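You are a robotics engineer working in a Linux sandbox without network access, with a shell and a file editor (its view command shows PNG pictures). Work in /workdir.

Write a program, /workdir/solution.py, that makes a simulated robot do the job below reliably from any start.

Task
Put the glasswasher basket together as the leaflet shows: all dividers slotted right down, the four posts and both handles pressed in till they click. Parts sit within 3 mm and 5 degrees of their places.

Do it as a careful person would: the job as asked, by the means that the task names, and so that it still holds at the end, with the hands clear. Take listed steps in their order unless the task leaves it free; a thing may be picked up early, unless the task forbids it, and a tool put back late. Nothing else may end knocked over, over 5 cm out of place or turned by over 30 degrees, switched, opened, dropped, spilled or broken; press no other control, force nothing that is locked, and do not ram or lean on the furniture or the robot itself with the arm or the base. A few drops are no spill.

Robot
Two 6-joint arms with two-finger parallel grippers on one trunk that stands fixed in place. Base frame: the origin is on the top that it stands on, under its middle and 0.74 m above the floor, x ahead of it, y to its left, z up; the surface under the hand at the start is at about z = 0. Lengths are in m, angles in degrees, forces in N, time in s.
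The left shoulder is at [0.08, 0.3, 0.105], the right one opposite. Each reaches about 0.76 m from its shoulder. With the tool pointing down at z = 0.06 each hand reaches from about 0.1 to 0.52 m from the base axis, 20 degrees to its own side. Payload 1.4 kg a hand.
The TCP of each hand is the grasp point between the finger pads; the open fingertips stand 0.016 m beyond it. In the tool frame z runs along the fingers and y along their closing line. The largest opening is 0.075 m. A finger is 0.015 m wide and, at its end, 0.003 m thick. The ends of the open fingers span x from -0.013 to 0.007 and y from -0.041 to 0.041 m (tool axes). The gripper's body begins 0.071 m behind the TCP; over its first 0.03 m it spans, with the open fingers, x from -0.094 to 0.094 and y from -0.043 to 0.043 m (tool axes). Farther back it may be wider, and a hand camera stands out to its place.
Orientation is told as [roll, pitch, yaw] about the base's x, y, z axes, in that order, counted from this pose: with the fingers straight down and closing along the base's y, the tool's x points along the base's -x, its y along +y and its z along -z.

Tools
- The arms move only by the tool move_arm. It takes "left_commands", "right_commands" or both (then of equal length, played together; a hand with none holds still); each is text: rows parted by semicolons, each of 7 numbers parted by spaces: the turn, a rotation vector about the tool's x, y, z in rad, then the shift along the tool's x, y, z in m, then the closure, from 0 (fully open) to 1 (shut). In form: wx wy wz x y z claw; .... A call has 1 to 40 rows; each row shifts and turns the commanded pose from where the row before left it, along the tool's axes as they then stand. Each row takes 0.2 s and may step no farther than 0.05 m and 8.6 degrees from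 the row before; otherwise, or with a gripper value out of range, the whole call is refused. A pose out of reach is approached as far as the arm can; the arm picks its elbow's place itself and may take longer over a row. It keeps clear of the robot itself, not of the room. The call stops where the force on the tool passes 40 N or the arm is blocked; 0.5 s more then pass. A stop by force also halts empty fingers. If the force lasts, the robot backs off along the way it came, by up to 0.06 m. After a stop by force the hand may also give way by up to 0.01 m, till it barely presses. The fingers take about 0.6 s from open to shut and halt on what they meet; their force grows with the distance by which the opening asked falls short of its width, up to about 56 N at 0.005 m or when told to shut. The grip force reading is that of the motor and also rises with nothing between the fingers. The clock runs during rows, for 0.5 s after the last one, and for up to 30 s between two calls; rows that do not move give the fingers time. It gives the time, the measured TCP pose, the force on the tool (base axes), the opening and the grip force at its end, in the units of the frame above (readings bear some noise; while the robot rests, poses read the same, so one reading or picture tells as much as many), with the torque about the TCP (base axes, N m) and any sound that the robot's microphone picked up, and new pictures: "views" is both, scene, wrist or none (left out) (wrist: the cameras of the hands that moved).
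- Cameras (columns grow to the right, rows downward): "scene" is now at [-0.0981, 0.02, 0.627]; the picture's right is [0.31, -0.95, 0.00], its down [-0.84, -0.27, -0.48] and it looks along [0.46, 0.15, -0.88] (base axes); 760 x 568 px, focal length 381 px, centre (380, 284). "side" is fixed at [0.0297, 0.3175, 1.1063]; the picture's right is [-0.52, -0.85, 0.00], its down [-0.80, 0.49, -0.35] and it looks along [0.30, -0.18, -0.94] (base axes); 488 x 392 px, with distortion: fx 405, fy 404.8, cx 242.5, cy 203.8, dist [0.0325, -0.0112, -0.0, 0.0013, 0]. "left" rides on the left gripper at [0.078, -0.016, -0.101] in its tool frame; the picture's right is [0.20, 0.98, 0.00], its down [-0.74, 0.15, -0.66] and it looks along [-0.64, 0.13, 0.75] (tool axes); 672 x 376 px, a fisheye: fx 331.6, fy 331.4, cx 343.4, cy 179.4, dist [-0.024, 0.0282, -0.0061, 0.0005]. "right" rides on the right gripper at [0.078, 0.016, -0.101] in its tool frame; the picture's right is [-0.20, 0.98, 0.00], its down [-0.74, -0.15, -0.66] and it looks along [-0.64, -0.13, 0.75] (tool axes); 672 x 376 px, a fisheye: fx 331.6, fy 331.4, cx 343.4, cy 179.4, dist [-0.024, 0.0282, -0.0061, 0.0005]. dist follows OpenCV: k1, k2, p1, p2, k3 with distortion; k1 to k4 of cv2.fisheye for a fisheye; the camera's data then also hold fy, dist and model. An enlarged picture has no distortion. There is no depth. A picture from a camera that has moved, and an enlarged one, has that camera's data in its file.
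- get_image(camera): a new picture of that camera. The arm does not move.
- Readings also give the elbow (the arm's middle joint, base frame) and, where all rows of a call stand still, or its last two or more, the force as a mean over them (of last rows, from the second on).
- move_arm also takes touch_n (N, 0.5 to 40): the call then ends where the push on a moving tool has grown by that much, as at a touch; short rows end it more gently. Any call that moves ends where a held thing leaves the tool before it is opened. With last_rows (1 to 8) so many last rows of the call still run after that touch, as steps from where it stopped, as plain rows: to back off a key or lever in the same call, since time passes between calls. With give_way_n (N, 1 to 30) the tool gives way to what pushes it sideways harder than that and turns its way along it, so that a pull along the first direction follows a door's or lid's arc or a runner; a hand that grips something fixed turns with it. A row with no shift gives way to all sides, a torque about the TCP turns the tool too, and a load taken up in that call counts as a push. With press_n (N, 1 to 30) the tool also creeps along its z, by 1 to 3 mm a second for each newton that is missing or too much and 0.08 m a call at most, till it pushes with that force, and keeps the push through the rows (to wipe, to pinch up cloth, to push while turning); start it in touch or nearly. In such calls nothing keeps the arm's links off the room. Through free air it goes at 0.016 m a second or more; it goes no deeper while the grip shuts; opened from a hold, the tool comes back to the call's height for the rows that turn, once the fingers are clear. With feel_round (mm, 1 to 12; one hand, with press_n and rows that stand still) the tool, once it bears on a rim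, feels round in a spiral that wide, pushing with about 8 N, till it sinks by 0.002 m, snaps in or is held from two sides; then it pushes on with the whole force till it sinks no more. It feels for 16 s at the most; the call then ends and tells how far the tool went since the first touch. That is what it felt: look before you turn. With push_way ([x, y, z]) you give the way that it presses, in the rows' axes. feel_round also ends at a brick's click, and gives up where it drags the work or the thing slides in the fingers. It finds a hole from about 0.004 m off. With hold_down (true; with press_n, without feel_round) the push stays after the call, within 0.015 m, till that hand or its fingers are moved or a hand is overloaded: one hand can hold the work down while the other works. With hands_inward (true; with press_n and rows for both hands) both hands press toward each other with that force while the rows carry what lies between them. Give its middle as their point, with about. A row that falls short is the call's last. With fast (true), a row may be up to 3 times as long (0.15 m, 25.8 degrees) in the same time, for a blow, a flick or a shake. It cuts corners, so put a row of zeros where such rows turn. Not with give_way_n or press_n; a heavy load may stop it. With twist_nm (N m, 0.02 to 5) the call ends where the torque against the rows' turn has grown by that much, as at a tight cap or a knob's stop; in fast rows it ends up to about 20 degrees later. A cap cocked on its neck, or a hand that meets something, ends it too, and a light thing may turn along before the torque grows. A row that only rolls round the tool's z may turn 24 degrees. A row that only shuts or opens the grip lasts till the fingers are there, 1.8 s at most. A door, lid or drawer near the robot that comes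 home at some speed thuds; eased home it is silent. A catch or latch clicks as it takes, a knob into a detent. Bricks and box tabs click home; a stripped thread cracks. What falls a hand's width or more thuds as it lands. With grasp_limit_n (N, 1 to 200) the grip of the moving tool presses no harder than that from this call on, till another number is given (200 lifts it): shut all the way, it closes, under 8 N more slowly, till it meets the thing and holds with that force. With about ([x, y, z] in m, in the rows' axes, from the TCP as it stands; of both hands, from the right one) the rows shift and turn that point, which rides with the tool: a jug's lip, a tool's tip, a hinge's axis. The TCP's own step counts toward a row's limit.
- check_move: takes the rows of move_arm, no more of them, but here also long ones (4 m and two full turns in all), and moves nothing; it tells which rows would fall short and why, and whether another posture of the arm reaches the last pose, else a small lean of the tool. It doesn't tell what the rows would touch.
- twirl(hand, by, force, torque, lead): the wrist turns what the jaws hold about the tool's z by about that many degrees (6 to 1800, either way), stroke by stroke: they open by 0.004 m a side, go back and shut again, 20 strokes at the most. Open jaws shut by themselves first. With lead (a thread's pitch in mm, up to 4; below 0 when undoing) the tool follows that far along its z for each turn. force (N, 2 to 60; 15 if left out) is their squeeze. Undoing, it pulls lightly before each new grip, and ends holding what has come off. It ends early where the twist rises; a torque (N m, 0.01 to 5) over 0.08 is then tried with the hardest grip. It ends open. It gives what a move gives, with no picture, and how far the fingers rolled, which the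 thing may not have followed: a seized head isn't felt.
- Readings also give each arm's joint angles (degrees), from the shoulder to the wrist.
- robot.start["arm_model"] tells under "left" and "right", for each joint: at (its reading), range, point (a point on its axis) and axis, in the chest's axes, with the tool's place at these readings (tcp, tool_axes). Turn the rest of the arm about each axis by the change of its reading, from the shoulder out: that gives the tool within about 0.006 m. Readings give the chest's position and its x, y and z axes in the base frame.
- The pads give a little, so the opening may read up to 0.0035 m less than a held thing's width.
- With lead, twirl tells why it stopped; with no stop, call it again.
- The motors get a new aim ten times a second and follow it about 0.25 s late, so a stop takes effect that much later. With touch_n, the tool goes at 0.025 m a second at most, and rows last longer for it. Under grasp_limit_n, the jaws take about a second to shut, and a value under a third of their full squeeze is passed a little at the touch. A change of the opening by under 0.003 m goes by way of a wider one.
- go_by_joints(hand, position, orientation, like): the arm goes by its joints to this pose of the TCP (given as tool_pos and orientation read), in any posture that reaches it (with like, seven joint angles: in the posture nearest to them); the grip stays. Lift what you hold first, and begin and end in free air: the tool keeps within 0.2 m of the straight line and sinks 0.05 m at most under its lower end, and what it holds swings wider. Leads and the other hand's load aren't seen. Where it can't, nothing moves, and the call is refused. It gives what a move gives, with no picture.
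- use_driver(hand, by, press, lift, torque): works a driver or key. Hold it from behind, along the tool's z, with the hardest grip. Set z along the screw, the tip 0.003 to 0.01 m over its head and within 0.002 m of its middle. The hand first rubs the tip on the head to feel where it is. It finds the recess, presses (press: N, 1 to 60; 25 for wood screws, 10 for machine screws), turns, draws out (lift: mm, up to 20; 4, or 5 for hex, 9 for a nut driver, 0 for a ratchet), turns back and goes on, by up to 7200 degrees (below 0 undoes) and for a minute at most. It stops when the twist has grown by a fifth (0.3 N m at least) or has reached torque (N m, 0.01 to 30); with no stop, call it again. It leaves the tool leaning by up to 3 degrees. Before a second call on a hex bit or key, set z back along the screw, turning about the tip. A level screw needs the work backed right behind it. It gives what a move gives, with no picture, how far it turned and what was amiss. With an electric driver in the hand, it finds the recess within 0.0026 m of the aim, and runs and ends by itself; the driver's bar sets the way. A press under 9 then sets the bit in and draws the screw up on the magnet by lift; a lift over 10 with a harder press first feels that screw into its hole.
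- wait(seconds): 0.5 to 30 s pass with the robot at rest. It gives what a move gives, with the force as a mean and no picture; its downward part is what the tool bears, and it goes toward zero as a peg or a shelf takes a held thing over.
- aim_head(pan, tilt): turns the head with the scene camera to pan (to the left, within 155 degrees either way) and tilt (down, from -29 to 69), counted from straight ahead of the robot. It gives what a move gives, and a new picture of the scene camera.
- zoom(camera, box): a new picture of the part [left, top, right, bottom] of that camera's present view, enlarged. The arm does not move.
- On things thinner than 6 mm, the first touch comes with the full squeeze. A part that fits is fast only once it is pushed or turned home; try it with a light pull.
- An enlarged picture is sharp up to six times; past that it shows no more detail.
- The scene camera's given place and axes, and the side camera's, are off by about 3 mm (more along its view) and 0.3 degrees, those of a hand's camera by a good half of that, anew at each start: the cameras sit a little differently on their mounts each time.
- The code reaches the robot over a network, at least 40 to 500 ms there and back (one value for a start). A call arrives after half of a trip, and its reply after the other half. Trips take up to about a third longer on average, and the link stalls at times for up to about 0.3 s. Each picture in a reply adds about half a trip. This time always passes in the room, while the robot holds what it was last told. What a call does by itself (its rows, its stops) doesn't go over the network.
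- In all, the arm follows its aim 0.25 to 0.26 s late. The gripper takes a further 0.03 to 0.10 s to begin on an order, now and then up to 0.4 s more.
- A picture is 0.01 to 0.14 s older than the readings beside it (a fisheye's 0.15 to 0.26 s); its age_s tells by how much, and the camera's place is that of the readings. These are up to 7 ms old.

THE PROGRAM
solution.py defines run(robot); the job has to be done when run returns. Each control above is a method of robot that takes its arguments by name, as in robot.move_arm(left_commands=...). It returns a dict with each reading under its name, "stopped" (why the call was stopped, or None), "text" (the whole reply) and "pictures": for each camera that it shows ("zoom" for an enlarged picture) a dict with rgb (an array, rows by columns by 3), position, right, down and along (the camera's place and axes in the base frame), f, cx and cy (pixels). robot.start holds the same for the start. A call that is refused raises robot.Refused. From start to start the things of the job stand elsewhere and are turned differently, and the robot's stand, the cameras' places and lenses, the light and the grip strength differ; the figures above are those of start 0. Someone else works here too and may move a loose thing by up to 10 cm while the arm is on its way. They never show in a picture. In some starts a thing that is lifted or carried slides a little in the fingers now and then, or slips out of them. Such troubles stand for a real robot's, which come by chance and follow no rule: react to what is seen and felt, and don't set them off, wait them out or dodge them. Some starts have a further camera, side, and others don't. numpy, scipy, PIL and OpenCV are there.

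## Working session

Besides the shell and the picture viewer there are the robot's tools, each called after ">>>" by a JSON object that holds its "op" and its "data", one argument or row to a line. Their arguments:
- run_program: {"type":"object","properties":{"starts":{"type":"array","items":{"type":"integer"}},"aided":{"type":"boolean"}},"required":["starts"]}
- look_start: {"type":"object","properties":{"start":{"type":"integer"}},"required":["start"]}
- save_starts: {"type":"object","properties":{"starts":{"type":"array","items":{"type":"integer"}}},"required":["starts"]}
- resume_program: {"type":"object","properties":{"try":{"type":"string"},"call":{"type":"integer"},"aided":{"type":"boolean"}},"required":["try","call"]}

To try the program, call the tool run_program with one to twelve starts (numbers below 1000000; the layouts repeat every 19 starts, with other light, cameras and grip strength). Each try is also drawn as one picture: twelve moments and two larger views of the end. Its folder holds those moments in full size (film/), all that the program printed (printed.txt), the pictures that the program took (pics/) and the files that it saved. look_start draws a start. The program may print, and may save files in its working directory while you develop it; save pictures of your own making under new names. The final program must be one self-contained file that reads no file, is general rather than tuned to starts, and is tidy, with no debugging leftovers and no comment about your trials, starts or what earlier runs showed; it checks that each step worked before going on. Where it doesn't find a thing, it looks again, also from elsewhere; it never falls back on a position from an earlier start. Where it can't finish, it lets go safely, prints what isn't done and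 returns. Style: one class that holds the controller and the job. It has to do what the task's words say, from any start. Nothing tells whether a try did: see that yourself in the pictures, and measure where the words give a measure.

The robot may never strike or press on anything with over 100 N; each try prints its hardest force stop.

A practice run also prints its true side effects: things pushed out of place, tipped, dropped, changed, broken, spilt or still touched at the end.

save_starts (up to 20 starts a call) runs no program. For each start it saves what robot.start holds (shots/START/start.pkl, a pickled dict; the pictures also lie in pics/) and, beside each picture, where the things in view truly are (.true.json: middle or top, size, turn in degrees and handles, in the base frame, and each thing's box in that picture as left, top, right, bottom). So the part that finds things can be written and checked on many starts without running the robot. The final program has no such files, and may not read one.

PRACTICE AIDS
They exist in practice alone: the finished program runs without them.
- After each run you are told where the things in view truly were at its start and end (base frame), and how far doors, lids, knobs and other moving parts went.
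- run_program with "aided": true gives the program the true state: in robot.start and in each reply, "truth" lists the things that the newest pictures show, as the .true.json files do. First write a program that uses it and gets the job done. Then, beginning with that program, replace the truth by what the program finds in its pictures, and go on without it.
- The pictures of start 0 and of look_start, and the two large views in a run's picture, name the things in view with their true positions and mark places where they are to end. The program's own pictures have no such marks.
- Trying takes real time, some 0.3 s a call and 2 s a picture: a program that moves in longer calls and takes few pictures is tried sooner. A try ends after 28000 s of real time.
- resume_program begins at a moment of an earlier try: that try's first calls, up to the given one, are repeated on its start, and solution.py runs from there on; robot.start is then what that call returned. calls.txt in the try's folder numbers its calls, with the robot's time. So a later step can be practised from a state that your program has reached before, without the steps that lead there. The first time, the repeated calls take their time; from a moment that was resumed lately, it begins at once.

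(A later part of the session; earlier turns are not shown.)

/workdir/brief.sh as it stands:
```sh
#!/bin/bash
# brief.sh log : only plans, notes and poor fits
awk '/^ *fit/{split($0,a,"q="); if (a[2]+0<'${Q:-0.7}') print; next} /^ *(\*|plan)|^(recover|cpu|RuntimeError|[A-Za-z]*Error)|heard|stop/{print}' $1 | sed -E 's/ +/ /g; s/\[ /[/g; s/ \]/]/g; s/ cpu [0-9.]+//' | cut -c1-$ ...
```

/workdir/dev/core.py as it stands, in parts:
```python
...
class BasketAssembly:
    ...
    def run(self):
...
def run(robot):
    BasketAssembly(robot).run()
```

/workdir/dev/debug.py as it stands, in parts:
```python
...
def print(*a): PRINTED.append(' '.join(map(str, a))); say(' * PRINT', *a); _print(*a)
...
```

>>> {"op": "run_program", "data": {
  "starts": [166570,92,111,130,149,168,228609,486820,200636,91476,174689,771336]
}}

```text
start 166570: the program ran to its end; ended at 731 s after 465 calls; force stops 0; side effects: none; picture: runs/025_start166570/film.png
truly, at the start (base frame, m): glasswasher basket middle [0.355, 0.132, 0.036], turned -142.0 degrees; long divider middle [0.643, 0.336, 0.034], turned -37.0 degrees; long divider middle [0.613, 0.296, 0.034], turned -37.0 degrees; cross divider middle [0.205, -0.097, 0.034], turned -139.0 degrees; cross divider middle [0.171, -0.126, 0.034], turned -139.0 degrees; cross divider middle [0.136, -0.155, 0.034], turned -139.0 degrees; cross divider middle [0.102, -0.185, 0.034], turned -139.0 degrees; stacking post middle [0.324, -0.236, 0.052], turned -139.0 degrees; stacking post middle [0.289, -0.265, 0.052], turned -139.0 degrees; stacking post middle [0.255, -0.294, 0.052], turned -139.0 degrees; stacking post middle [0.221, -0.324, 0.052], turned -139.0 degrees; basket handle middle [0.617, 0.443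, 0.039], turned -127.0 degrees; basket handle middle [0.753, 0.341, 0.039], turned -127.0 degrees; basket post pan middle [0.181, -0.173, 0.012], turned -139.0 degrees; basket handle pan middle [0.652, 0.348, 0.012], turned -127.0 degrees; glasswasher basket leaflet middle [0.586, -0.09, 0.133], turned -134.0 degrees
truly, at the end (base frame, m): glasswasher basket middle [0.354, 0.132, 0.036], turned -142.0 degrees; long divider middle [0.328, 0.165, 0.036], turned 38.0 degrees; long divider middle [0.381, 0.098, 0.036], turned 38.0 degrees; cross divider middle [0.434, 0.195, 0.036], turned -142.0 degrees; cross divider middle [0.275, 0.069, 0.036], turned -142.0 degrees; cross divider middle [0.381, 0.153, 0.036], turned -142.0 degrees; cross divider middle [0.328, 0.111, 0.036], turned -142.0 degrees; stacking post middle [0.41, 0.343, 0.102], turned -36.0 degrees; stacking post middle [0.572, 0.136, 0.102], turned -66.0 degrees; stacking post middle [0.299, -0.079, 0.102], turned -67.0 degrees; stacking post middle [0.136, 0.128, 0.102], turned -142.0 degrees; basket handle middle [0.493, 0.241, 0.089], turned -142.0 degrees; basket handle middle [0.215, 0.022, 0.089], turned -142.0 degrees; basket post pan middle [0.184, -0.171, 0.012], turned -140.0 degrees
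Trying again: the left hand is held up
seated 12

start 92: the program ran to its end; ended at 825 s after 452 calls; force stops 0; side effects: none; picture: runs/025_start92/film.png
truly, at the start (base frame, m): glasswasher basket middle [0.355, 0.132, 0.036], turned -142.0 degrees; long divider middle [0.643, 0.336, 0.034], turned -37.0 degrees; long divider middle [0.613, 0.296, 0.034], turned -37.0 degrees; cross divider middle [0.205, -0.097, 0.034], turned -139.0 degrees; cross divider middle [0.171, -0.126, 0.034], turned -139.0 degrees; cross divider middle [0.136, -0.155, 0.034], turned -139.0 degrees; cross divider middle [0.102, -0.185, 0.034], turned -139.0 degrees; stacking post middle [0.324, -0.236, 0.052], turned -139.0 degrees; stacking post middle [0.289, -0.265, 0.052], turned -139.0 degrees; stacking post middle [0.255, -0.294, 0.052], turned -139.0 degrees; stacking post middle [0.221, -0.324, 0.052], turned -139.0 degrees; basket handle middle [0.617, 0.443, 0.039], turned -127.0 degrees; basket handle middle [0.753, 0.341, 0.039], turned -127.0 degrees; basket post pan middle [0.181, -0.173, 0.012], turned -139.0 degrees; basket handle pan middle [0.652, 0.348, 0.012], turned -127.0 degrees; glasswasher basket leaflet middle [0.586, -0.09, 0.133], turned -134.0 degrees
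truly, at the end (base frame, m): glasswasher basket middle [0.354, 0.132, 0.036], turned -142.0 degrees; long divider middle [0.328, 0.165, 0.036], turned 38.0 degrees; long divider middle [0.38, 0.099, 0.036], turned 38.0 degrees; cross divider middle [0.38, 0.153, 0.036], turned -142.0 degrees; cross divider middle [0.433, 0.195, 0.036], turned -142.0 degrees; cross divider middle [0.274, 0.069, 0.036], turned -142.0 degrees; cross divider middle [0.327, 0.111, 0.036], turned -142.0 degrees; stacking post middle [0.409, 0.343, 0.102], turned -51.0 degrees; stacking post middle [0.572, 0.137, 0.102], turned -66.0 degrees; stacking post middle [0.136, 0.128, 0.102], turned -126.0 degrees; stacking post middle [0.299, -0.079, 0.102], turned -67.0 degrees; basket handle middle [0.493, 0.242, 0.089], turned -142.0 degrees; basket handle middle [0.215, 0.023, 0.089], turned -142.0 degrees; basket post pan middle [0.184, -0.171, 0.012], turned -140.0 degrees
seated 12

start 111: the program ran to its end; ended at 753 s after 455 calls; force stops 0; side effects: none; picture: runs/025_start111/film.png
truly, at the start (base frame, m): glasswasher basket middle [0.355, 0.132, 0.036], turned -142.0 degrees; long divider middle [0.643, 0.336, 0.034], turned -37.0 degrees; long divider middle [0.613, 0.296, 0.034], turned -37.0 degrees; cross divider middle [0.205, -0.097, 0.034], turned -139.0 degrees; cross divider middle [0.171, -0.126, 0.034], turned -139.0 degrees; cross divider middle [0.136, -0.155, 0.034], turned -139.0 degrees; cross divider middle [0.102, -0.185, 0.034], turned -139.0 degrees; stacking post middle [0.324, -0.236, 0.052], turned -139.0 degrees; stacking post middle [0.289, -0.265, 0.052], turned -139.0 degrees; stacking post middle [0.255, -0.294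, 0.052], turned -139.0 degrees; stacking post middle [0.221, -0.324, 0.052], turned -139.0 degrees; basket handle middle [0.617, 0.443, 0.039], turned -127.0 degrees; basket handle middle [0.753, 0.341, 0.039], turned -127.0 degrees; basket post pan middle [0.181, -0.173, 0.012], turned -139.0 degrees; basket handle pan middle [0.652, 0.348, 0.012], turned -127.0 degrees; glasswasher basket leaflet middle [0.586, -0.09, 0.133], turned -134.0 degrees
truly, at the end (base frame, m): glasswasher basket middle [0.355, 0.133, 0.036], turned -142.0 degrees; long divider middle [0.329, 0.166, 0.036], turned 38.0 degrees; long divider middle [0.382, 0.099, 0.036], turned 38.0 degrees; cross divider middle [0.435, 0.196, 0.036], turned -142.0 degrees; cross divider middle [0.276, 0.07, 0.036], turned -142.0 degrees; cross divider middle [0.382, 0.154, 0.036], turned -142.0 degrees; cross divider middle [0.329, 0.112, 0.036], turned -142.0 degrees; stacking post middle [0.411, 0.344, 0.102], turned -52.0 degrees; stacking post middle [0.574, 0.137, 0.102], turned -127.0 degrees; stacking post middle [0.137, 0.128, 0.102], turned -52.0 degrees; stacking post middle [0.3, -0.078, 0.102], turned -67.0 degrees; basket handle middle [0.494, 0.242, 0.089], turned -142.0 degrees; basket handle middle [0.216, 0.023, 0.089], turned -142.0 degrees; basket post pan middle [0.177, -0.177, 0.012], turned -139.0 degrees
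seated 12

start 130: the program ran to its end; ended at 898 s after 441 calls; force stops 0; side effects: none; picture: runs/025_start130/film.png
truly, at the start (base frame, m): glasswasher basket middle [0.355, 0.132, 0.036], turned -142.0 degrees; long divider middle [0.643, 0.336, 0.034], turned -37.0 degrees; long divider middle [0.613, 0.296, 0.034], turned -37.0 degrees; cross divider middle [0.205, -0.097, 0.034], turned -139.0 degrees; cross divider middle [0.171, -0.126, 0.034], turned -139.0 degrees; cross divider middle [0.136, -0.155, 0.034], turned -139.0 degrees; cross divider middle [0.102, -0.185, 0.034], turned -139.0 degrees; stacking post middle [0.324, -0.236, 0.052], turned -139.0 degrees; stacking post middle [0.289, -0.265, 0.052], turned -139.0 degrees; stacking post middle [0.255, -0.294, 0.052], turned -139.0 degrees; stacking post middle [0.221, -0.324, 0.052], turned -139.0 degrees; basket handle middle [0.617, 0.443, 0.039], turned -127.0 degrees; basket handle middle [0.753, 0.341, 0.039], turned -127.0 degrees; basket post pan middle [0.181, -0.173, 0.012], turned -139.0 degrees; basket handle pan middle [0.652, 0.348, 0.012], turned -127.0 degrees; glasswasher basket leaflet middle [0.586, -0.09, 0.133], turned -134.0 degrees
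truly, at the end (base frame, m): glasswasher basket middle [0.355, 0.132, 0.036], turned -142.0 degrees; long divider middle [0.329, 0.164, 0.036], turned 38.0 degrees; long divider middle [0.381, 0.098, 0.036], turned 38.0 degrees; cross divider middle [0.382, 0.153, 0.036], turned -141.0 degrees; cross divider middle [0.435, 0.195, 0.036], turned -142.0 degrees; cross divider middle [0.276, 0.068, 0.036], turned -142.0 degrees; cross divider middle [0.328, 0.11, 0.036], turned -142.0 degrees; stacking post middle [0.41, 0.343, 0.102], turned -37.0 degrees; stacking post middle [0.573, 0.137, 0.102], turned -66.0 degrees; stacking post middle [0.137, 0.126, 0.102], turned -125.0 degrees; stacking post middle [0.3, -0.08, 0.102], turned -67.0 degrees; basket handle middle [0.494, 0.242, 0.089], turned -142.0 degrees; basket handle middle [0.216, 0.022, 0.089], turned -142.0 degrees; basket post pan middle [0.182, -0.173, 0.012], turned -140.0 degrees
seated 12

start 149: the program ran to its end; ended at 805 s after 430 calls; force stops 0; side effects: none; picture: runs/025_start149/film.png
truly, at the start (base frame, m): glasswasher basket middle [0.355, 0.132, 0.036], turned -142.0 degrees; long divider middle [0.643, 0.336, 0.034], turned -37.0 degrees; long divider middle [0.613, 0.296, 0.034], turned -37.0 degrees; cross divider middle [0.205, -0.097, 0.034], turned -139.0 degrees; cross divider middle [0.171, -0.126, 0.034], turned -139.0 degrees; cross divider middle [0.136, -0.155, 0.034], turned -139.0 degrees; cross divider middle [0.102, -0.185, 0.034], turned -139.0 degrees; stacking post middle [0.324, -0.236, 0.052], turned -139.0 degrees; stacking post middle [0.289, -0.265, 0.052], turned -139.0 degrees; stacking post middle [0.255, -0.294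, 0.052], turned -139.0 degrees; stacking post middle [0.221, -0.324, 0.052], turned -139.0 degrees; basket handle middle [0.617, 0.443, 0.039], turned -127.0 degrees; basket handle middle [0.753, 0.341, 0.039], turned -127.0 degrees; basket post pan middle [0.181, -0.173, 0.012], turned -139.0 degrees; basket handle pan middle [0.652, 0.348, 0.012], turned -127.0 degrees; glasswasher basket leaflet middle [0.586, -0.09, 0.133], turned -134.0 degrees
truly, at the end (base frame, m): glasswasher basket middle [0.355, 0.131, 0.036], turned -142.0 degrees; long divider middle [0.329, 0.164, 0.036], turned 39.0 degrees; long divider middle [0.381, 0.098, 0.036], turned 39.0 degrees; cross divider middle [0.434, 0.195, 0.036], turned -141.0 degrees; cross divider middle [0.276, 0.068, 0.036], turned -142.0 degrees; cross divider middle [0.381, 0.153, 0.036], turned -142.0 degrees; cross divider middle [0.328, 0.11, 0.036], turned -142.0 degrees; stacking post middle [0.409, 0.343, 0.102], turned -37.0 degrees; stacking post middle [0.573, 0.137, 0.102], turned -66.0 degrees; stacking post middle [0.137, 0.126, 0.102], turned -141.0 degrees; stacking post middle [0.3, -0.08, 0.102], turned -67.0 degrees; basket handle middle [0.493, 0.242, 0.089], turned -142.0 degrees; basket handle middle [0.216, 0.021, 0.089], turned -141.0 degrees; basket post pan middle [0.181, -0.174, 0.012], turned -139.0 degrees
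seated 12

start 168: the program ran to its end; ended at 738 s after 446 calls; force stops 0; side effects: none; picture: runs/025_start168/film.png
truly, at the start (base frame, m): glasswasher basket middle [0.355, 0.132, 0.036], turned -142.0 degrees; long divider middle [0.643, 0.336, 0.034], turned -37.0 degrees; long divider middle [0.613, 0.296, 0.034], turned -37.0 degrees; cross divider middle [0.205, -0.097, 0.034], turned -139.0 degrees; cross divider middle [0.171, -0.126, 0.034], turned -139.0 degrees; cross divider middle [0.136, -0.155, 0.034], turned -139.0 degrees; cross divider middle [0.102, -0.185, 0.034], turned -139.0 degrees; stacking post middle [0.324, -0.236, 0.052], turned -139.0 degrees; stacking post middle [0.289, -0.265, 0.052], turned -139.0 degrees; stacking post middle [0.255, -0.294, 0.052], turned -139.0 degrees; stacking post middle [0.221, -0.324, 0.052], turned -139.0 degrees; basket handle middle [0.617, 0.443, 0.039], turned -127.0 degrees; basket handle middle [0.753, 0.341, 0.039], turned -127.0 degrees; basket post pan middle [0.181, -0.173, 0.012], turned -139.0 degrees; basket handle pan middle [0.652, 0.348, 0.012], turned -127.0 degrees; glasswasher basket leaflet middle [0.586, -0.09, 0.133], turned -134.0 degrees
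truly, at the end (base frame, m): glasswasher basket middle [0.355, 0.132, 0.036], turned -142.0 degrees; long divider middle [0.329, 0.165, 0.036], turned 38.0 degrees; long divider middle [0.381, 0.099, 0.036], turned 38.0 degrees; cross divider middle [0.381, 0.153, 0.036], turned -142.0 degrees; cross divider middle [0.275, 0.069, 0.036], turned -142.0 degrees; cross divider middle [0.434, 0.195, 0.036], turned -142.0 degrees; cross divider middle [0.328, 0.111, 0.036], turned -142.0 degrees; stacking post middle [0.41, 0.343, 0.102], turned -37.0 degrees; stacking post middle [0.573, 0.137, 0.102], turned -66.0 degrees; stacking post middle [0.137, 0.127, 0.102], turned -126.0 degrees; stacking post middle [0.3, -0.079, 0.102], turned -67.0 degrees; basket handle middle [0.494, 0.242, 0.089], turned -141.0 degrees; basket handle middle [0.216, 0.022, 0.089], turned -142.0 degrees; basket post pan middle [0.182, -0.173, 0.012], turned -140.0 degrees
seated 12

start 228609: the program ran to its end; ended at 678 s after 435 calls; force stops 0; side effects: none; picture: runs/025_start228609/film.png
truly, at the start (base frame, m): glasswasher basket middle [0.294, -0.005, 0.036], turned -94.0 degrees; long divider middle [0.348, 0.349, 0.034], turned 3.0 degrees; long divider middle [0.35, 0.299, 0.034], turned 3.0 degrees; cross divider middle [0.289, -0.278, 0.034], turned -93.0 degrees; cross divider middle [0.287, -0.323, 0.034], turned -93.0 degrees; cross divider middle [0.284, -0.368, 0.034], turned -93.0 degrees; cross divider middle [0.282, -0.413, 0.034], turned -93.0 degrees; stacking post middle [0.472, -0.288, 0.052], turned -93.0 degrees; stacking post middle [0.469, -0.333, 0.052], turned -93.0 degrees; stacking post middle [0.467, -0.378,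 0.052], turned -93.0 degrees; stacking post middle [0.465, -0.423, 0.052], turned -93.0 degrees; basket handle middle [0.259, 0.414, 0.039], turned -87.0 degrees; basket handle middle [0.429, 0.423, 0.039], turned -87.0 degrees; basket handle pan middle [0.347, 0.364, 0.012], turned -87.0 degrees; basket post pan middle [0.328, -0.348, 0.012], turned -93.0 degrees; glasswasher basket leaflet middle [0.568, -0.001, 0.133], turned -90.0 degrees
truly, at the end (base frame, m): glasswasher basket middle [0.293, -0.005, 0.036], turned -94.0 degrees; long divider middle [0.25, -0.002, 0.036], turned -94.0 degrees; long divider middle [0.334, -0.008, 0.036], turned -94.0 degrees; cross divider middle [0.285, -0.106, 0.036], turned -94.0 degrees; cross divider middle [0.29, -0.039, 0.036], turned -94.0 degrees; cross divider middle [0.294, 0.029, 0.036], turned -94.0 degrees; cross divider middle [0.3, 0.096, 0.036], turned -94.0 degrees; stacking post middle [0.437, 0.159, 0.102], turned 11.0 degrees; stacking post middle [0.149, -0.169, 0.102], turned -64.0 degrees; stacking post middle [0.174, 0.178, 0.102], turned 70.0 degrees; stacking post middle [0.411, -0.188, 0.102], turned -79.0 degrees; basket handle middle [0.28, -0.182, 0.089], turned -94.0 degrees; basket handle middle [0.306, 0.171, 0.089], turned -94.0 degrees; basket handle pan middle [0.347, 0.364, 0.012], turned -87.0 degrees; basket post pan middle [0.327, -0.348, 0.012], turned -93.0 degrees
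seated 12

start 486820: the program ran to its end; ended at 696 s after 435 calls; force stops 0; side effects: none; picture: runs/025_start486820/film.png
truly, at the start (base frame, m): glasswasher basket middle [0.311, -0.005, 0.036], turned -92.0 degrees; long divider middle [0.401, 0.347, 0.034], turned -7.0 degrees; long divider middle [0.395, 0.297, 0.034], turned -7.0 degrees; cross divider middle [0.33, -0.268, 0.034], turned -90.0 degrees; cross divider middle [0.33, -0.313, 0.034], turned -90.0 degrees; cross divider middle [0.33, -0.358, 0.034], turned -90.0 degrees; cross divider middle [0.33, -0.403, 0.034], turned -90.0 degrees; stacking post middle [0.513, -0.268, 0.052], turned -90.0 degrees; stacking post middle [0.513, -0.313, 0.052], turned -90.0 degrees; stacking post middle [0.513, -0.358, 0.052], turned -90.0 degrees; stacking post middle [0.513, -0.403, 0.052], turned -90.0 degrees; basket handle middle [0.324, 0.426, 0.039], turned -97.0 degrees; basket handle middle [0.493, 0.407, 0.039], turned -97.0 degrees; basket post pan middle [0.373, -0.336, 0.012], turned -90.0 degrees; basket handle pan middle [0.403, 0.362, 0.012], turned -97.0 degrees; glasswasher basket leaflet middle [0.625, 0.012, 0.133], turned -90.0 degrees
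truly, at the end (base frame, m): glasswasher basket middle [0.31, -0.005, 0.036], turned -92.0 degrees; long divider middle [0.267, -0.003, 0.036], turned -92.0 degrees; long divider middle [0.352, -0.007, 0.036], turned -92.0 degrees; cross divider middle [0.313, 0.097, 0.036], turned -92.0 degrees; cross divider middle [0.305, -0.106, 0.036], turned -92.0 degrees; cross divider middle [0.311, 0.029, 0.036], turned -92.0 degrees; cross divider middle [0.308, -0.039, 0.036], turned -92.0 degrees; stacking post middle [0.185, 0.174, 0.102], turned -3.0 degrees; stacking post middle [0.171, -0.174, 0.102], turned 12.0 degrees; stacking post middle [0.434, -0.184, 0.102], turned -93.0 degrees; stacking post middle [0.448, 0.164, 0.102], turned -31.0 degrees; basket handle middle [0.303, -0.182, 0.089], turned -92.0 degrees; basket handle middle [0.317, 0.172, 0.089], turned -92.0 degrees; basket handle pan middle [0.403, 0.365, 0.012], turned -97.0 degrees; basket post pan middle [0.373, -0.337, 0.012], turned -90.0 degrees
seated 12

start 200636: the program ran to its end; ended at 855 s after 463 calls; force stops 0; side effects: none; picture: runs/025_start200636/film.png
truly, at the start (base frame, m): glasswasher basket middle [0.306, -0.01, 0.036], turned -89.0 degrees; long divider middle [0.375, 0.338, 0.034], turned -3.0 degrees; long divider middle [0.372, 0.288, 0.034], turned -3.0 degrees; cross divider middle [0.349, -0.273, 0.034], turned -93.0 degrees; cross divider middle [0.347, -0.318, 0.034], turned -93.0 degrees; cross divider middle [0.344, -0.363, 0.034], turned -93.0 degrees; cross divider middle [0.341, -0.408, 0.034], turned -93.0 degrees; stacking post middle [0.532, -0.284, 0.052], turned -93.0 degrees; stacking post middle [0.529, -0.328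, 0.052], turned -93.0 degrees; stacking post middle [0.527, -0.373, 0.052], turned -93.0 degrees; stacking post middle [0.524, -0.418, 0.052], turned -93.0 degrees; basket handle middle [0.294, 0.412, 0.039], turned -93.0 degrees; basket handle middle [0.463, 0.403, 0.039], turned -93.0 degrees; basket handle pan middle [0.376, 0.353, 0.012], turned -93.0 degrees; basket post pan middle [0.388, -0.343, 0.012], turned -93.0 degrees; glasswasher basket leaflet middle [0.629, 0.002, 0.133], turned -90.0 degrees
truly, at the end (base frame, m): glasswasher basket middle [0.306, -0.01, 0.036], turned -89.0 degrees; long divider middle [0.347, -0.01, 0.036], turned -89.0 degrees; long divider middle [0.263, -0.011, 0.036], turned -89.0 degrees; cross divider middle [0.303, 0.091, 0.036], turned -89.0 degrees; cross divider middle [0.307, -0.111, 0.036], turned -89.0 degrees; cross divider middle [0.306, -0.044, 0.036], turned -89.0 degrees; cross divider middle [0.305, 0.024, 0.036], turned -89.0 degrees; stacking post middle [0.434, 0.166, 0.102], turned 0.0 degrees; stacking post middle [0.171, 0.162, 0.102], turned 1.0 degrees; stacking post middle [0.177, -0.186, 0.102], turned -15.0 degrees; stacking post middle [0.44, -0.182, 0.102], turned -89.0 degrees; basket handle middle [0.309, -0.187, 0.089], turned -89.0 degrees; basket handle middle [0.303, 0.167, 0.089], turned -89.0 degrees; basket handle pan middle [0.375, 0.352, 0.012], turned -93.0 degrees; basket post pan middle [0.388, -0.343, 0.012], turned -93.0 degrees
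seated 12

start 91476: the program ran to its end; ended at 738 s after 471 calls; force stops 0; side effects: none; picture: runs/025_start91476/film.png
truly, at the start (base frame, m): glasswasher basket middle [0.333, 0.047, 0.036], turned -93.0 degrees; long divider middle [0.389, 0.374, 0.034], turned -1.0 degrees; long divider middle [0.389, 0.324, 0.034], turned -1.0 degrees; cross divider middle [0.34, -0.211, 0.034], turned -90.0 degrees; cross divider middle [0.341, -0.256, 0.034], turned -90.0 degrees; cross divider middle [0.341, -0.301, 0.034], turned -90.0 degrees; cross divider middle [0.341, -0.346, 0.034], turned -90.0 degrees; stacking post middle [0.523, -0.21, 0.052], turned -90.0 degrees; stacking post middle [0.524, -0.255, 0.052], turned -90.0 degrees; stacking post middle [0.524, -0.3, 0.052], turned -90.0 degrees; stacking post middle [0.524, -0.345, 0.052], turned -90.0 degrees; basket handle middle [0.305, 0.446, 0.039], turned -91.0 degrees; basket handle middle [0.475, 0.443, 0.039], turned -91.0 degrees; basket post pan middle [0.384, -0.278, 0.012], turned -90.0 degrees; basket handle pan middle [0.39, 0.389, 0.012], turned -91.0 degrees; glasswasher basket leaflet middle [0.623, 0.057, 0.133], turned -92.0 degrees
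truly, at the end (base frame, m): glasswasher basket middle [0.332, 0.045, 0.036], turned -93.0 degrees; long divider middle [0.289, 0.047, 0.036], turned -93.0 degrees; long divider middle [0.374, 0.042, 0.036], turned -93.0 degrees; cross divider middle [0.326, -0.056, 0.036], turned -93.0 degrees; cross divider middle [0.333, 0.078, 0.036], turned -93.0 degrees; cross divider middle [0.337, 0.146, 0.036], turned -93.0 degrees; cross divider middle [0.329, 0.011, 0.036], turned -93.0 degrees; stacking post middle [0.21, 0.226, 0.102], turned -78.0 degrees; stacking post middle [0.454, -0.136, 0.102], turned -154.0 degrees; stacking post middle [0.191, -0.122, 0.102], turned -94.0 degrees; stacking post middle [0.473, 0.211, 0.102], turned -64.0 degrees; basket handle middle [0.322, -0.132, 0.089], turned -93.0 degrees; basket handle middle [0.342, 0.221, 0.089], turned -93.0 degrees; basket post pan middle [0.383, -0.278, 0.012], turned -90.0 degrees; basket handle pan middle [0.389, 0.389, 0.012], turned -91.0 degrees
seated 12

start 174689: the program ran to its end; ended at 858 s after 435 calls; force stops 0; side effects: none; picture: runs/025_start174689/film.png
truly, at the start (base frame, m): glasswasher basket middle [0.283, -0.006, 0.036], turned 171.0 degrees; long divider middle [0.355, 0.334, 0.034], turned -3.0 degrees; long divider middle [0.352, 0.284, 0.034], turned -3.0 degrees; cross divider middle [0.362, -0.273, 0.034], turned -95.0 degrees; cross divider middle [0.358, -0.318, 0.034], turned -95.0 degrees; cross divider middle [0.354, -0.363, 0.034], turned -95.0 degrees; cross divider middle [0.351, -0.408, 0.034], turned -95.0 degrees; stacking post middle [0.544, -0.288, 0.052], turned -95.0 degrees; stacking post middle [0.54, -0.333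, 0.052], turned -95.0 degrees; stacking post middle [0.537, -0.378, 0.052], turned -95.0 degrees; stacking post middle [0.533, -0.422, 0.052], turned -95.0 degrees; basket handle middle [0.273, 0.408, 0.039], turned -93.0 degrees; basket handle middle [0.443, 0.4, 0.039], turned -93.0 degrees; basket handle pan middle [0.355, 0.349, 0.012], turned -93.0 degrees; basket post pan middle [0.399, -0.344, 0.012], turned -95.0 degrees; glasswasher basket leaflet middle [0.616, 0.002, 0.133], turned -92.0 degrees
truly, at the end (base frame, m): glasswasher basket middle [0.282, -0.007, 0.036], turned 171.0 degrees; long divider middle [0.289, 0.034, 0.036], turned -9.0 degrees; long divider middle [0.276, -0.049, 0.036], turned -9.0 degrees; cross divider middle [0.316, -0.012, 0.036], turned -9.0 degrees; cross divider middle [0.249, -0.002, 0.036], turned -9.0 degrees; cross divider middle [0.182, 0.008, 0.036], turned -9.0 degrees; cross divider middle [0.382, -0.024, 0.036], turned -9.0 degrees; stacking post middle [0.433, -0.164, 0.102], turned -84.0 degrees; stacking post middle [0.131, 0.15, 0.102], turned -24.0 degrees; stacking post middle [0.475, 0.095, 0.102], turned -24.0 degrees; stacking post middle [0.09, -0.11, 0.102], turned 21.0 degrees; basket handle middle [0.457, -0.035, 0.089], turned 171.0 degrees; basket handle middle [0.107, 0.02, 0.089], turned 171.0 degrees; basket handle pan middle [0.355, 0.349, 0.012], turned -93.0 degrees; basket post pan middle [0.399, -0.343, 0.012], turned -95.0 degrees
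seated 12

start 771336: the program ran to its end; ended at 716 s after 427 calls; force stops 0; side effects: none; picture: runs/025_start771336/film.png
truly, at the start (base frame, m): glasswasher basket middle [0.302, -0.003, 0.036], turned -95.0 degrees; long divider middle [0.365, 0.348, 0.034], turned 0.0 degrees; long divider middle [0.365, 0.298, 0.034], turned 0.0 degrees; cross divider middle [0.33, -0.261, 0.034], turned -89.0 degrees; cross divider middle [0.331, -0.306, 0.034], turned -89.0 degrees; cross divider middle [0.331, -0.351, 0.034], turned -89.0 degrees; cross divider middle [0.332, -0.396, 0.034], turned -89.0 degrees; stacking post middle [0.513, -0.259, 0.052], turned -89.0 degrees; stacking post middle [0.514, -0.304, 0.052], turned -89.0 degrees; stacking post middle [0.514, -0.349, 0.052], turned -89.0 degrees; stacking post middle [0.515, -0.394, 0.052], turned -89.0 degrees; basket handle middle [0.28, 0.418, 0.039], turned -90.0 degrees; basket handle middle [0.45, 0.418, 0.039], turned -90.0 degrees; basket post pan middle [0.374, -0.328, 0.012], turned -89.0 degrees; basket handle pan middle [0.365, 0.363, 0.012], turned -90.0 degrees; glasswasher basket leaflet middle [0.606, 0.019, 0.133], turned -90.0 degrees
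truly, at the end (base frame, m): glasswasher basket middle [0.301, -0.003, 0.036], turned -95.0 degrees; long divider middle [0.259, 0.0, 0.036], turned -95.0 degrees; long divider middle [0.343, -0.007, 0.036], turned -95.0 degrees; cross divider middle [0.298, -0.037, 0.036], turned -95.0 degrees; cross divider middle [0.305, 0.031, 0.036], turned -95.0 degrees; cross divider middle [0.31, 0.098, 0.036], turned -95.0 degrees; cross divider middle [0.292, -0.104, 0.036], turned -95.0 degrees; stacking post middle [0.155, -0.165, 0.102], turned -65.0 degrees; stacking post middle [0.186, 0.182, 0.102], turned 10.0 degrees; stacking post middle [0.417, -0.188, 0.102], turned -96.0 degrees; stacking post middle [0.448, 0.158, 0.102], turned -20.0 degrees; basket handle middle [0.286, -0.18, 0.089], turned -95.0 degrees; basket handle middle [0.317, 0.173, 0.089], turned -95.0 degrees; basket handle pan middle [0.365, 0.363, 0.012], turned -90.0 degrees; basket post pan middle [0.373, -0.331, 0.012], turned -89.0 degrees
seated 12
```

```bash
cd /workdir; cp -r src src_018; rm -rf src_017b; for d in runs/025_*; do echo "$d snaps $(grep -c 'heard: snap' $d/log.txt) sounds: $(grep -o 'heard: [a-z ,]*' $d/log.txt | sort | uniq -c | tr '\n' ' ') $(grep '^cpu' $d/log.txt) relays $(grep -c RELAY $d/log.txt) lowq $(Q=0.66 ./brief.sh $d/log.txt | grep -c '^ *fit')"; done; grep -n -B14 -A12 "Trying" runs/025_start166570/log.txt | sed -E 's/ +/ /g' | cut -c1-190
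```

```text
runs/025_start111 snaps 6 sounds:       6 heard: snap  cpu 39 real 1560 relays 0 lowq 1
runs/025_start130 snaps 6 sounds:       6 heard: snap  cpu 41 real 1738 relays 0 lowq 2
runs/025_start149 snaps 6 sounds:       6 heard: snap  cpu 41 real 1667 relays 0 lowq 2
runs/025_start166570 snaps 6 sounds:       6 heard: snap  cpu 40 real 1544 relays 0 lowq 0
runs/025_start168 snaps 6 sounds:       6 heard: snap  cpu 42 real 1625 relays 0 lowq 0
runs/025_start174689 snaps 6 sounds:       6 heard: snap  cpu 38 real 1742 relays 0 lowq 0
runs/025_start200636 snaps 6 sounds:       6 heard: snap  cpu 38 real 1721 relays 0 lowq 2
runs/025_start228609 snaps 6 sounds:       6 heard: snap  cpu 40 real 1481 relays 0 lowq 4
runs/025_start486820 snaps 6 sounds:       6 heard: snap  cpu 37 real 1498 relays 0 lowq 1
runs/025_start771336 snaps 6 sounds:       6 heard: snap  cpu 34 real 1517 relays 0 lowq 0
runs/025_start91476 snaps 6 sounds:       6 heard: snap  cpu 41 real 1617 relays 1 lowq 0
runs/025_start92 snaps 6 sounds:       6 heard: snap  cpu 41 real 1729 relays 0 lowq 2
366- fit 103 rack q=0.93 [0.93] [351] [ 0. -0. 0.2 0.1 1.2 -1.6] cpu 0.03
367- plan left (0,63,50) cost 4.2 [624.3 449.33 5.49] to [177. 0. 56.] cpu 0.5
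368- #240 l t=386 n=19 p [610.4 455.7 117.3] lag [-2.92 3.8 -5.44] [-0.47 0.28 -0.17] F [-6.0, -4.6, -1.7] w 0.0296 q [-24. 49. 46. 51. 49. -48.] 
369- fit 104 handle q=0.92 [0.92] [244] [-0.2 -1.4 -1.7 -1.4 0.4 2.1] cpu 0.03
370- hand [-1.72 1.43 2.02] [ 3.57 0.11 -2.54]
371- #242 l t=388 n=3 p [605.2 459.1 94.4] lag [-3.02 5.23 -5.7 ] [-0.11 -0.07 0.16] F [3.2, 1.6, 1.5] w 0.0296 q [-25. 49. 49. 50. 49. -51.] 
372- #243 l t=389 n=1 p [604. 459.3 84.4] lag [-1.82 6.46 4.08] [ 0.38 -0.78 0.31] F [3.4, 2.0, 0.9] w 0.0296 q [-25. 49. 52. 48. 49. -51.] 
373- #244 l t=390 n=1 p [604.4 459.9 87. ] lag [-1.48 6.81 8.33] [ 0.61 -1.06 0.44] F [-1.8, -1.3, -1.4] w 0.0296 q [-25. 49. 51. 49. 49. -51.] 
374- #245 l t=391 n=1 p [606.2 460.9 91.8] lag [-2.81 6.33 8.55] [ 0.57 -0.77 0.61] F [-1.6, -1.6, -2.3] w 0.0296 q [-25. 49. 51. 49. 49. -51.] 
375- fit 105 handle q=0.79 [0.79] [262] [ 0.1 0.1 -0.1 0.2 -0.3 0.6] cpu 0.04
376- hand [-1.69 1.57 2.1 ] [ 3.69 -0.34 -3.07]
377- #247 l t=393 n=3 p [620.6 455.9 91.5] lag [ -2.58 0.45 -11.28] [-0.08 1.34 0.57] F [2.6, 1.6, 2.2] w 0.0296 q [-24. 49. 51. 44. 50. -49.] 
378- #248 l t=394 n=2 p [626.4 452. 90.6] lag [ -8.89 -1.28 -28.3 ] [-0.69 4.21 0.58] F [1.8, 2.4, 5.4] w 0.0296 q [-23. 49. 52. 42. 50. -48.] 
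379- #249 l t=396 n=2 p [626.8 450.8 89.4] lag [-14.41 -1.91 -40.04] [-1.19 6.26 0.66] F [-3.4, -0.9, 5.1] w 0.0296 q [-23. 50. 52. 42. 50. -48.] 
380: * PRINT Trying again: the left hand is held up
381-recover #249
382- #250 l t=399 n=10 p [629.4 450. 157.5] lag [-2.6 0.8 -8.1] [-0.35 1.32 0.31] F [-7.3, -3.2, -1.6] w 0.0296 q [-23. 55. 26. 61. 50. -48.] 
383-park #250 left
384- #251 l t=404 n=19 p [297.9 312.8 379.8] lag [-0.22 2.04 -0.5 ] [-0.27 -0.51 0.69] F [0.3, 2.3, 1.9] w 0.0296 q [ -5. -47. 106. 40. 86. -3.] 
385-park #251 right
386- fit 106 basket q=0.99 [0.99] [1186] [ 0. -0.1 0. 0.1 -0. -0.3] cpu 0.06
387-fetch #252 handle 
388- fit 107 rack q=0.91 [0.91] [350] [ 0. -0. 0. 0. 0. -1.5] cpu 0.03
389- plan left (-48,63,50) cost 6.1 [624.32 449.28 5.48] to [177. 0. 56.] cpu 0.5
390- #254 l t=409 n=18 p [567.9 485.2 117. ] lag [-1.21 4.65 -4.32] [-0.59 0.21 -0.16] F [-4.7, -4.6, -2.7] w 0.0296 q [-29. 42. 56. 53. 48. -56.] 
391- fit 108 handle q=0.93 [0.93] [256] [-0.1 -0.2 0. -1.5 0.1 -0.2] cpu 0.03
392- hand [-1.81 1.37 2.08] [ 4.35 -0.76 -1.76]
```

View /workdir/runs/025_start166570/film.png

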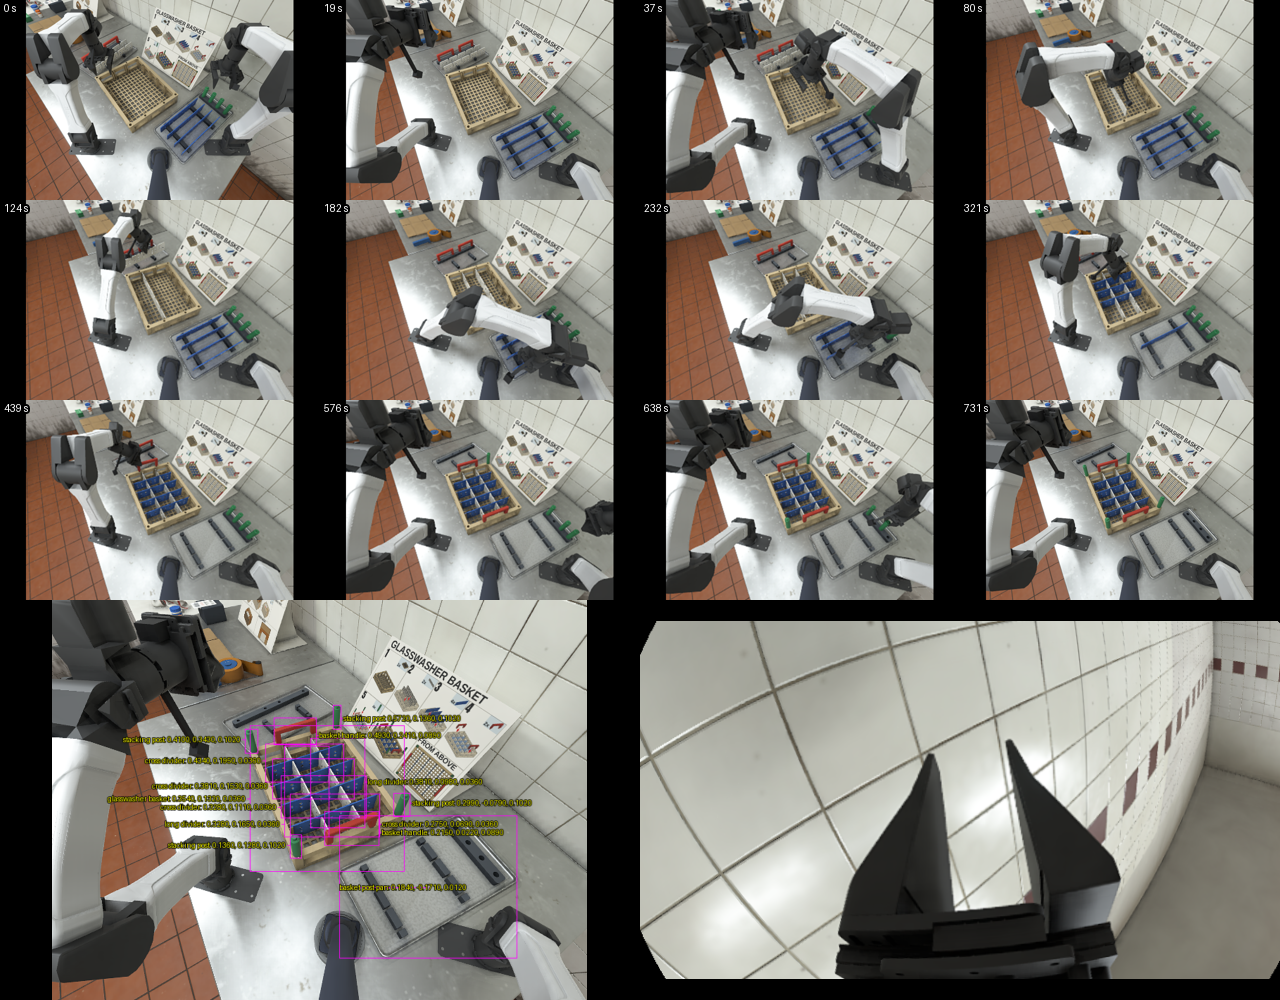

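```bash
cd /workdir; cat > dev/margins.py <<'E'
import sys,glob,re,collections,numpy as np
E=collections.defaultdict(list); low=[]; insp=[]; sett=collections.Counter(); F=[]
for f in sorted(sum((glob.glob('/workdir/runs/%s*/log.txt'%a) for a in sys.argv[1:]),[])):
    L=open(f).readlines(); kind=None; run=f.split('/')[-2]
    for i,l in enumerate(L):
        if l.startswith('fetch'): kind=l.split()[2]
        if l.startswith('enter'):
            n=0
            for x in L[i+1:]:
                if re.match(r'[a-z]',x): break
                n+=x.startswith(' * align')
            E[kind].append(n)
            if n>=7: print('long entry',run,kind,n,l.split()[1])
        m=re.match(r'   fit (\d+) (\S+).* q=(\S+) (\[.*?\]) (\[.*?\])',l)
        if m and float(m[3])<.68 and i>25: low.append((run[4:],m[1],m[2],m[3],m[4],m[5],L[i+1].split()[0]))
        m=re.match(r' \* align inspect (.*) \d (\[\[.*)',l)
        if m: insp.append((np.abs(eval(m[2])).max(),run,m[1]))
        m=re.match(r'  #(\d+) .* F (\[.*?\])',l)
        if m: F.append((round(float(np.linalg.norm(eval(m[2]))),1),run,m[1]))
for k in E: print(k,sorted(collections.Counter(E[k]).items()))
for x in low: print(*x)
print(sorted(insp)[-4:]); print(sorted(F)[-5:])
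E
python3 dev/margins.py 025
```

```text
long entry 025_start486820 post 8 #298
long [(2, 2), (3, 21), (5, 1)]
cross [(2, 4), (3, 42), (4, 3)]
handle [(2, 6), (3, 15), (4, 3), (6, 1)]
post [(2, 12), (3, 28), (4, 5), (5, 2), (8, 1)]
start130 105 handle 0.65 [0.65] [254] hand
start130 154 post 0.65 [0.44 0.63 0.84] [43, 98, 833] hand
start130 156 post 0.66 [0.47 0.61 0.85] [34, 99, 846] hand
start149 150 post 0.62 [0.   0.72 0.82] [23, 111, 736] hand
start149 154 post 0.64 [0.29 0.63 0.81] [21, 94, 701] hand
start200636 120 basket 0.65 [0.65] [285] hand
start200636 130 handle 0.62 [0.4  0.5  0.78] [11, 76, 158] hand
start228609 102 handle 0.62 [0.62] [226] hand
start228609 107 basket 0.65 [0.65] [16] fit
start228609 109 basket 0.50 [0.5] [14] fit
start228609 112 handle 0.60 [0.05 0.59 0.63] [1, 87, 125] hand
start486820 112 handle 0.64 [0.   0.56 0.73] [0, 70, 176] hand
start91476 119 handle 0.66 [0.66] [262] hand
start92 156 post 0.66 [0.51 0.59 0.82] [35, 90, 829] hand
start92 158 post 0.64 [0.47 0.61 0.83] [45, 90, 838] hand
[(np.float64(1.3), '025_start200636', 'cross divider'), (np.float64(1.4), '025_start149', 'long divider'), (np.float64(1.5), '025_start200636', 'cross divider'), (np.float64(1.5), '025_start486820', 'cross divider')]
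[(10.1, '025_start771336', '251'), (11.5, '025_start111', '314'), (12.0, '025_start111', '241'), (12.4, '025_start168', '338'), (12.9, '025_start92', '64')]
```

```bash
cd /workdir/dev; OMP_NUM_THREADS=1 python3 refit.py 025_start228609 102 112 025_start149 150 025_start130 105 025_start200636 120; grep -n -A42 "^enter #298" ../runs/025_start486820/log.txt | grep -v "fit\|hand \[" | sed -E 's/ +/ /g' | cut -c1-170
```

```text
102 0.6238938053097345 0.6238938053097345 [0.62]
112 0.5983514588859417 0.5983514588859417 [0.05 0.59 0.63]
150 0.6244389770204987 0.6244389770204987 [0.   0.72 0.82]
105 0.6496062992125984 0.6496062992125984 [0.65]
120 0.6526315789473685 0.6526315789473685 [0.65]
464:enter #298 right [ 174. -131.5 56. ]
468- #301 r t=495 n=14 p [458.1 164.6 143.7] lag [-2.37 -0.12 8.52] [ 1.05 -0.96 -0.09] F [4.9, 4.1, 0.1] w 0.0185 q [ 44. 42. 58. 26. 67. -18.] 
472- * align [[-0.7, -1.8, 16.3]] lean 1.3
473- #304 r t=500 n=15 p [454.9 164.8 140.7] lag [-1.81 -0.71 2.15] [ 0.67 -0.41 0.21] F [4.6, 3.7, 2.6] w 0.0185 q [ 45. 40. 64. 21. 67. -18.] 
477- * align [[0.7, -0.4, 13.2]] lean 0.4
478- #307 r t=504 n=16 p [454.8 165.3 141.2] lag [-1.78 -1.55 0.68] [ 0.56 -0.1 0.27] F [2.1, 0.5, 1.2] w 0.0185 q [ 45. 40. 64. 21. 67. -18.] 
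482- * align [[2.1, -0.1, 14.0]] lean 0.4
483- #310 r t=509 n=16 p [454.6 165.1 141.7] lag [-1.74 -2.65 -0.79] [0.04 0.16 0.12] F [5.0, 3.1, 1.9] w 0.0185 q [ 45. 40. 64. 21. 67. -18.] 
487- * align [[1.0, 2.8, 14.7]] lean 0.8
488- #313 r t=514 n=16 p [456.1 164.6 142.3] lag [-0.73 -3.03 -2.33] [0.01 0.09 0.03] F [3.1, 3.1, 2.0] w 0.0185 q [ 44. 40. 63. 22. 67. -18.] 
492- * align [[0.8, -0.7, 15.5]] lean 0.1
493- #316 r t=519 n=15 p [456.2 164.3 141.1] lag [-1.53 -3.06 -2.12] [-0.17 0.13 -0.03] F [4.0, 4.4, 2.4] w 0.0185 q [ 44. 40. 63. 22. 67. -18.] 
497- * align [[3.1, 1.2, 13.9]] lean 0.3
498- #319 r t=524 n=15 p [457.1 163. 138.8] lag [-1.96 -4.32 -0.8 ] [-0.19 0.3 -0.03] F [4.7, 4.4, 2.5] w 0.0185 q [ 44. 40. 64. 21. 67. -18.] 
502- * align [[-1.7, 0.2, 11.5]] lean 0.2
503- #322 r t=529 n=16 p [457.1 163.2 137.7] lag [-1.12 -3.24 -0.68] [ 0.13 0.19 -0.22] F [2.2, 3.0, 0.9] w 0.0185 q [ 44. 40. 63. 22. 67. -18.] 
```

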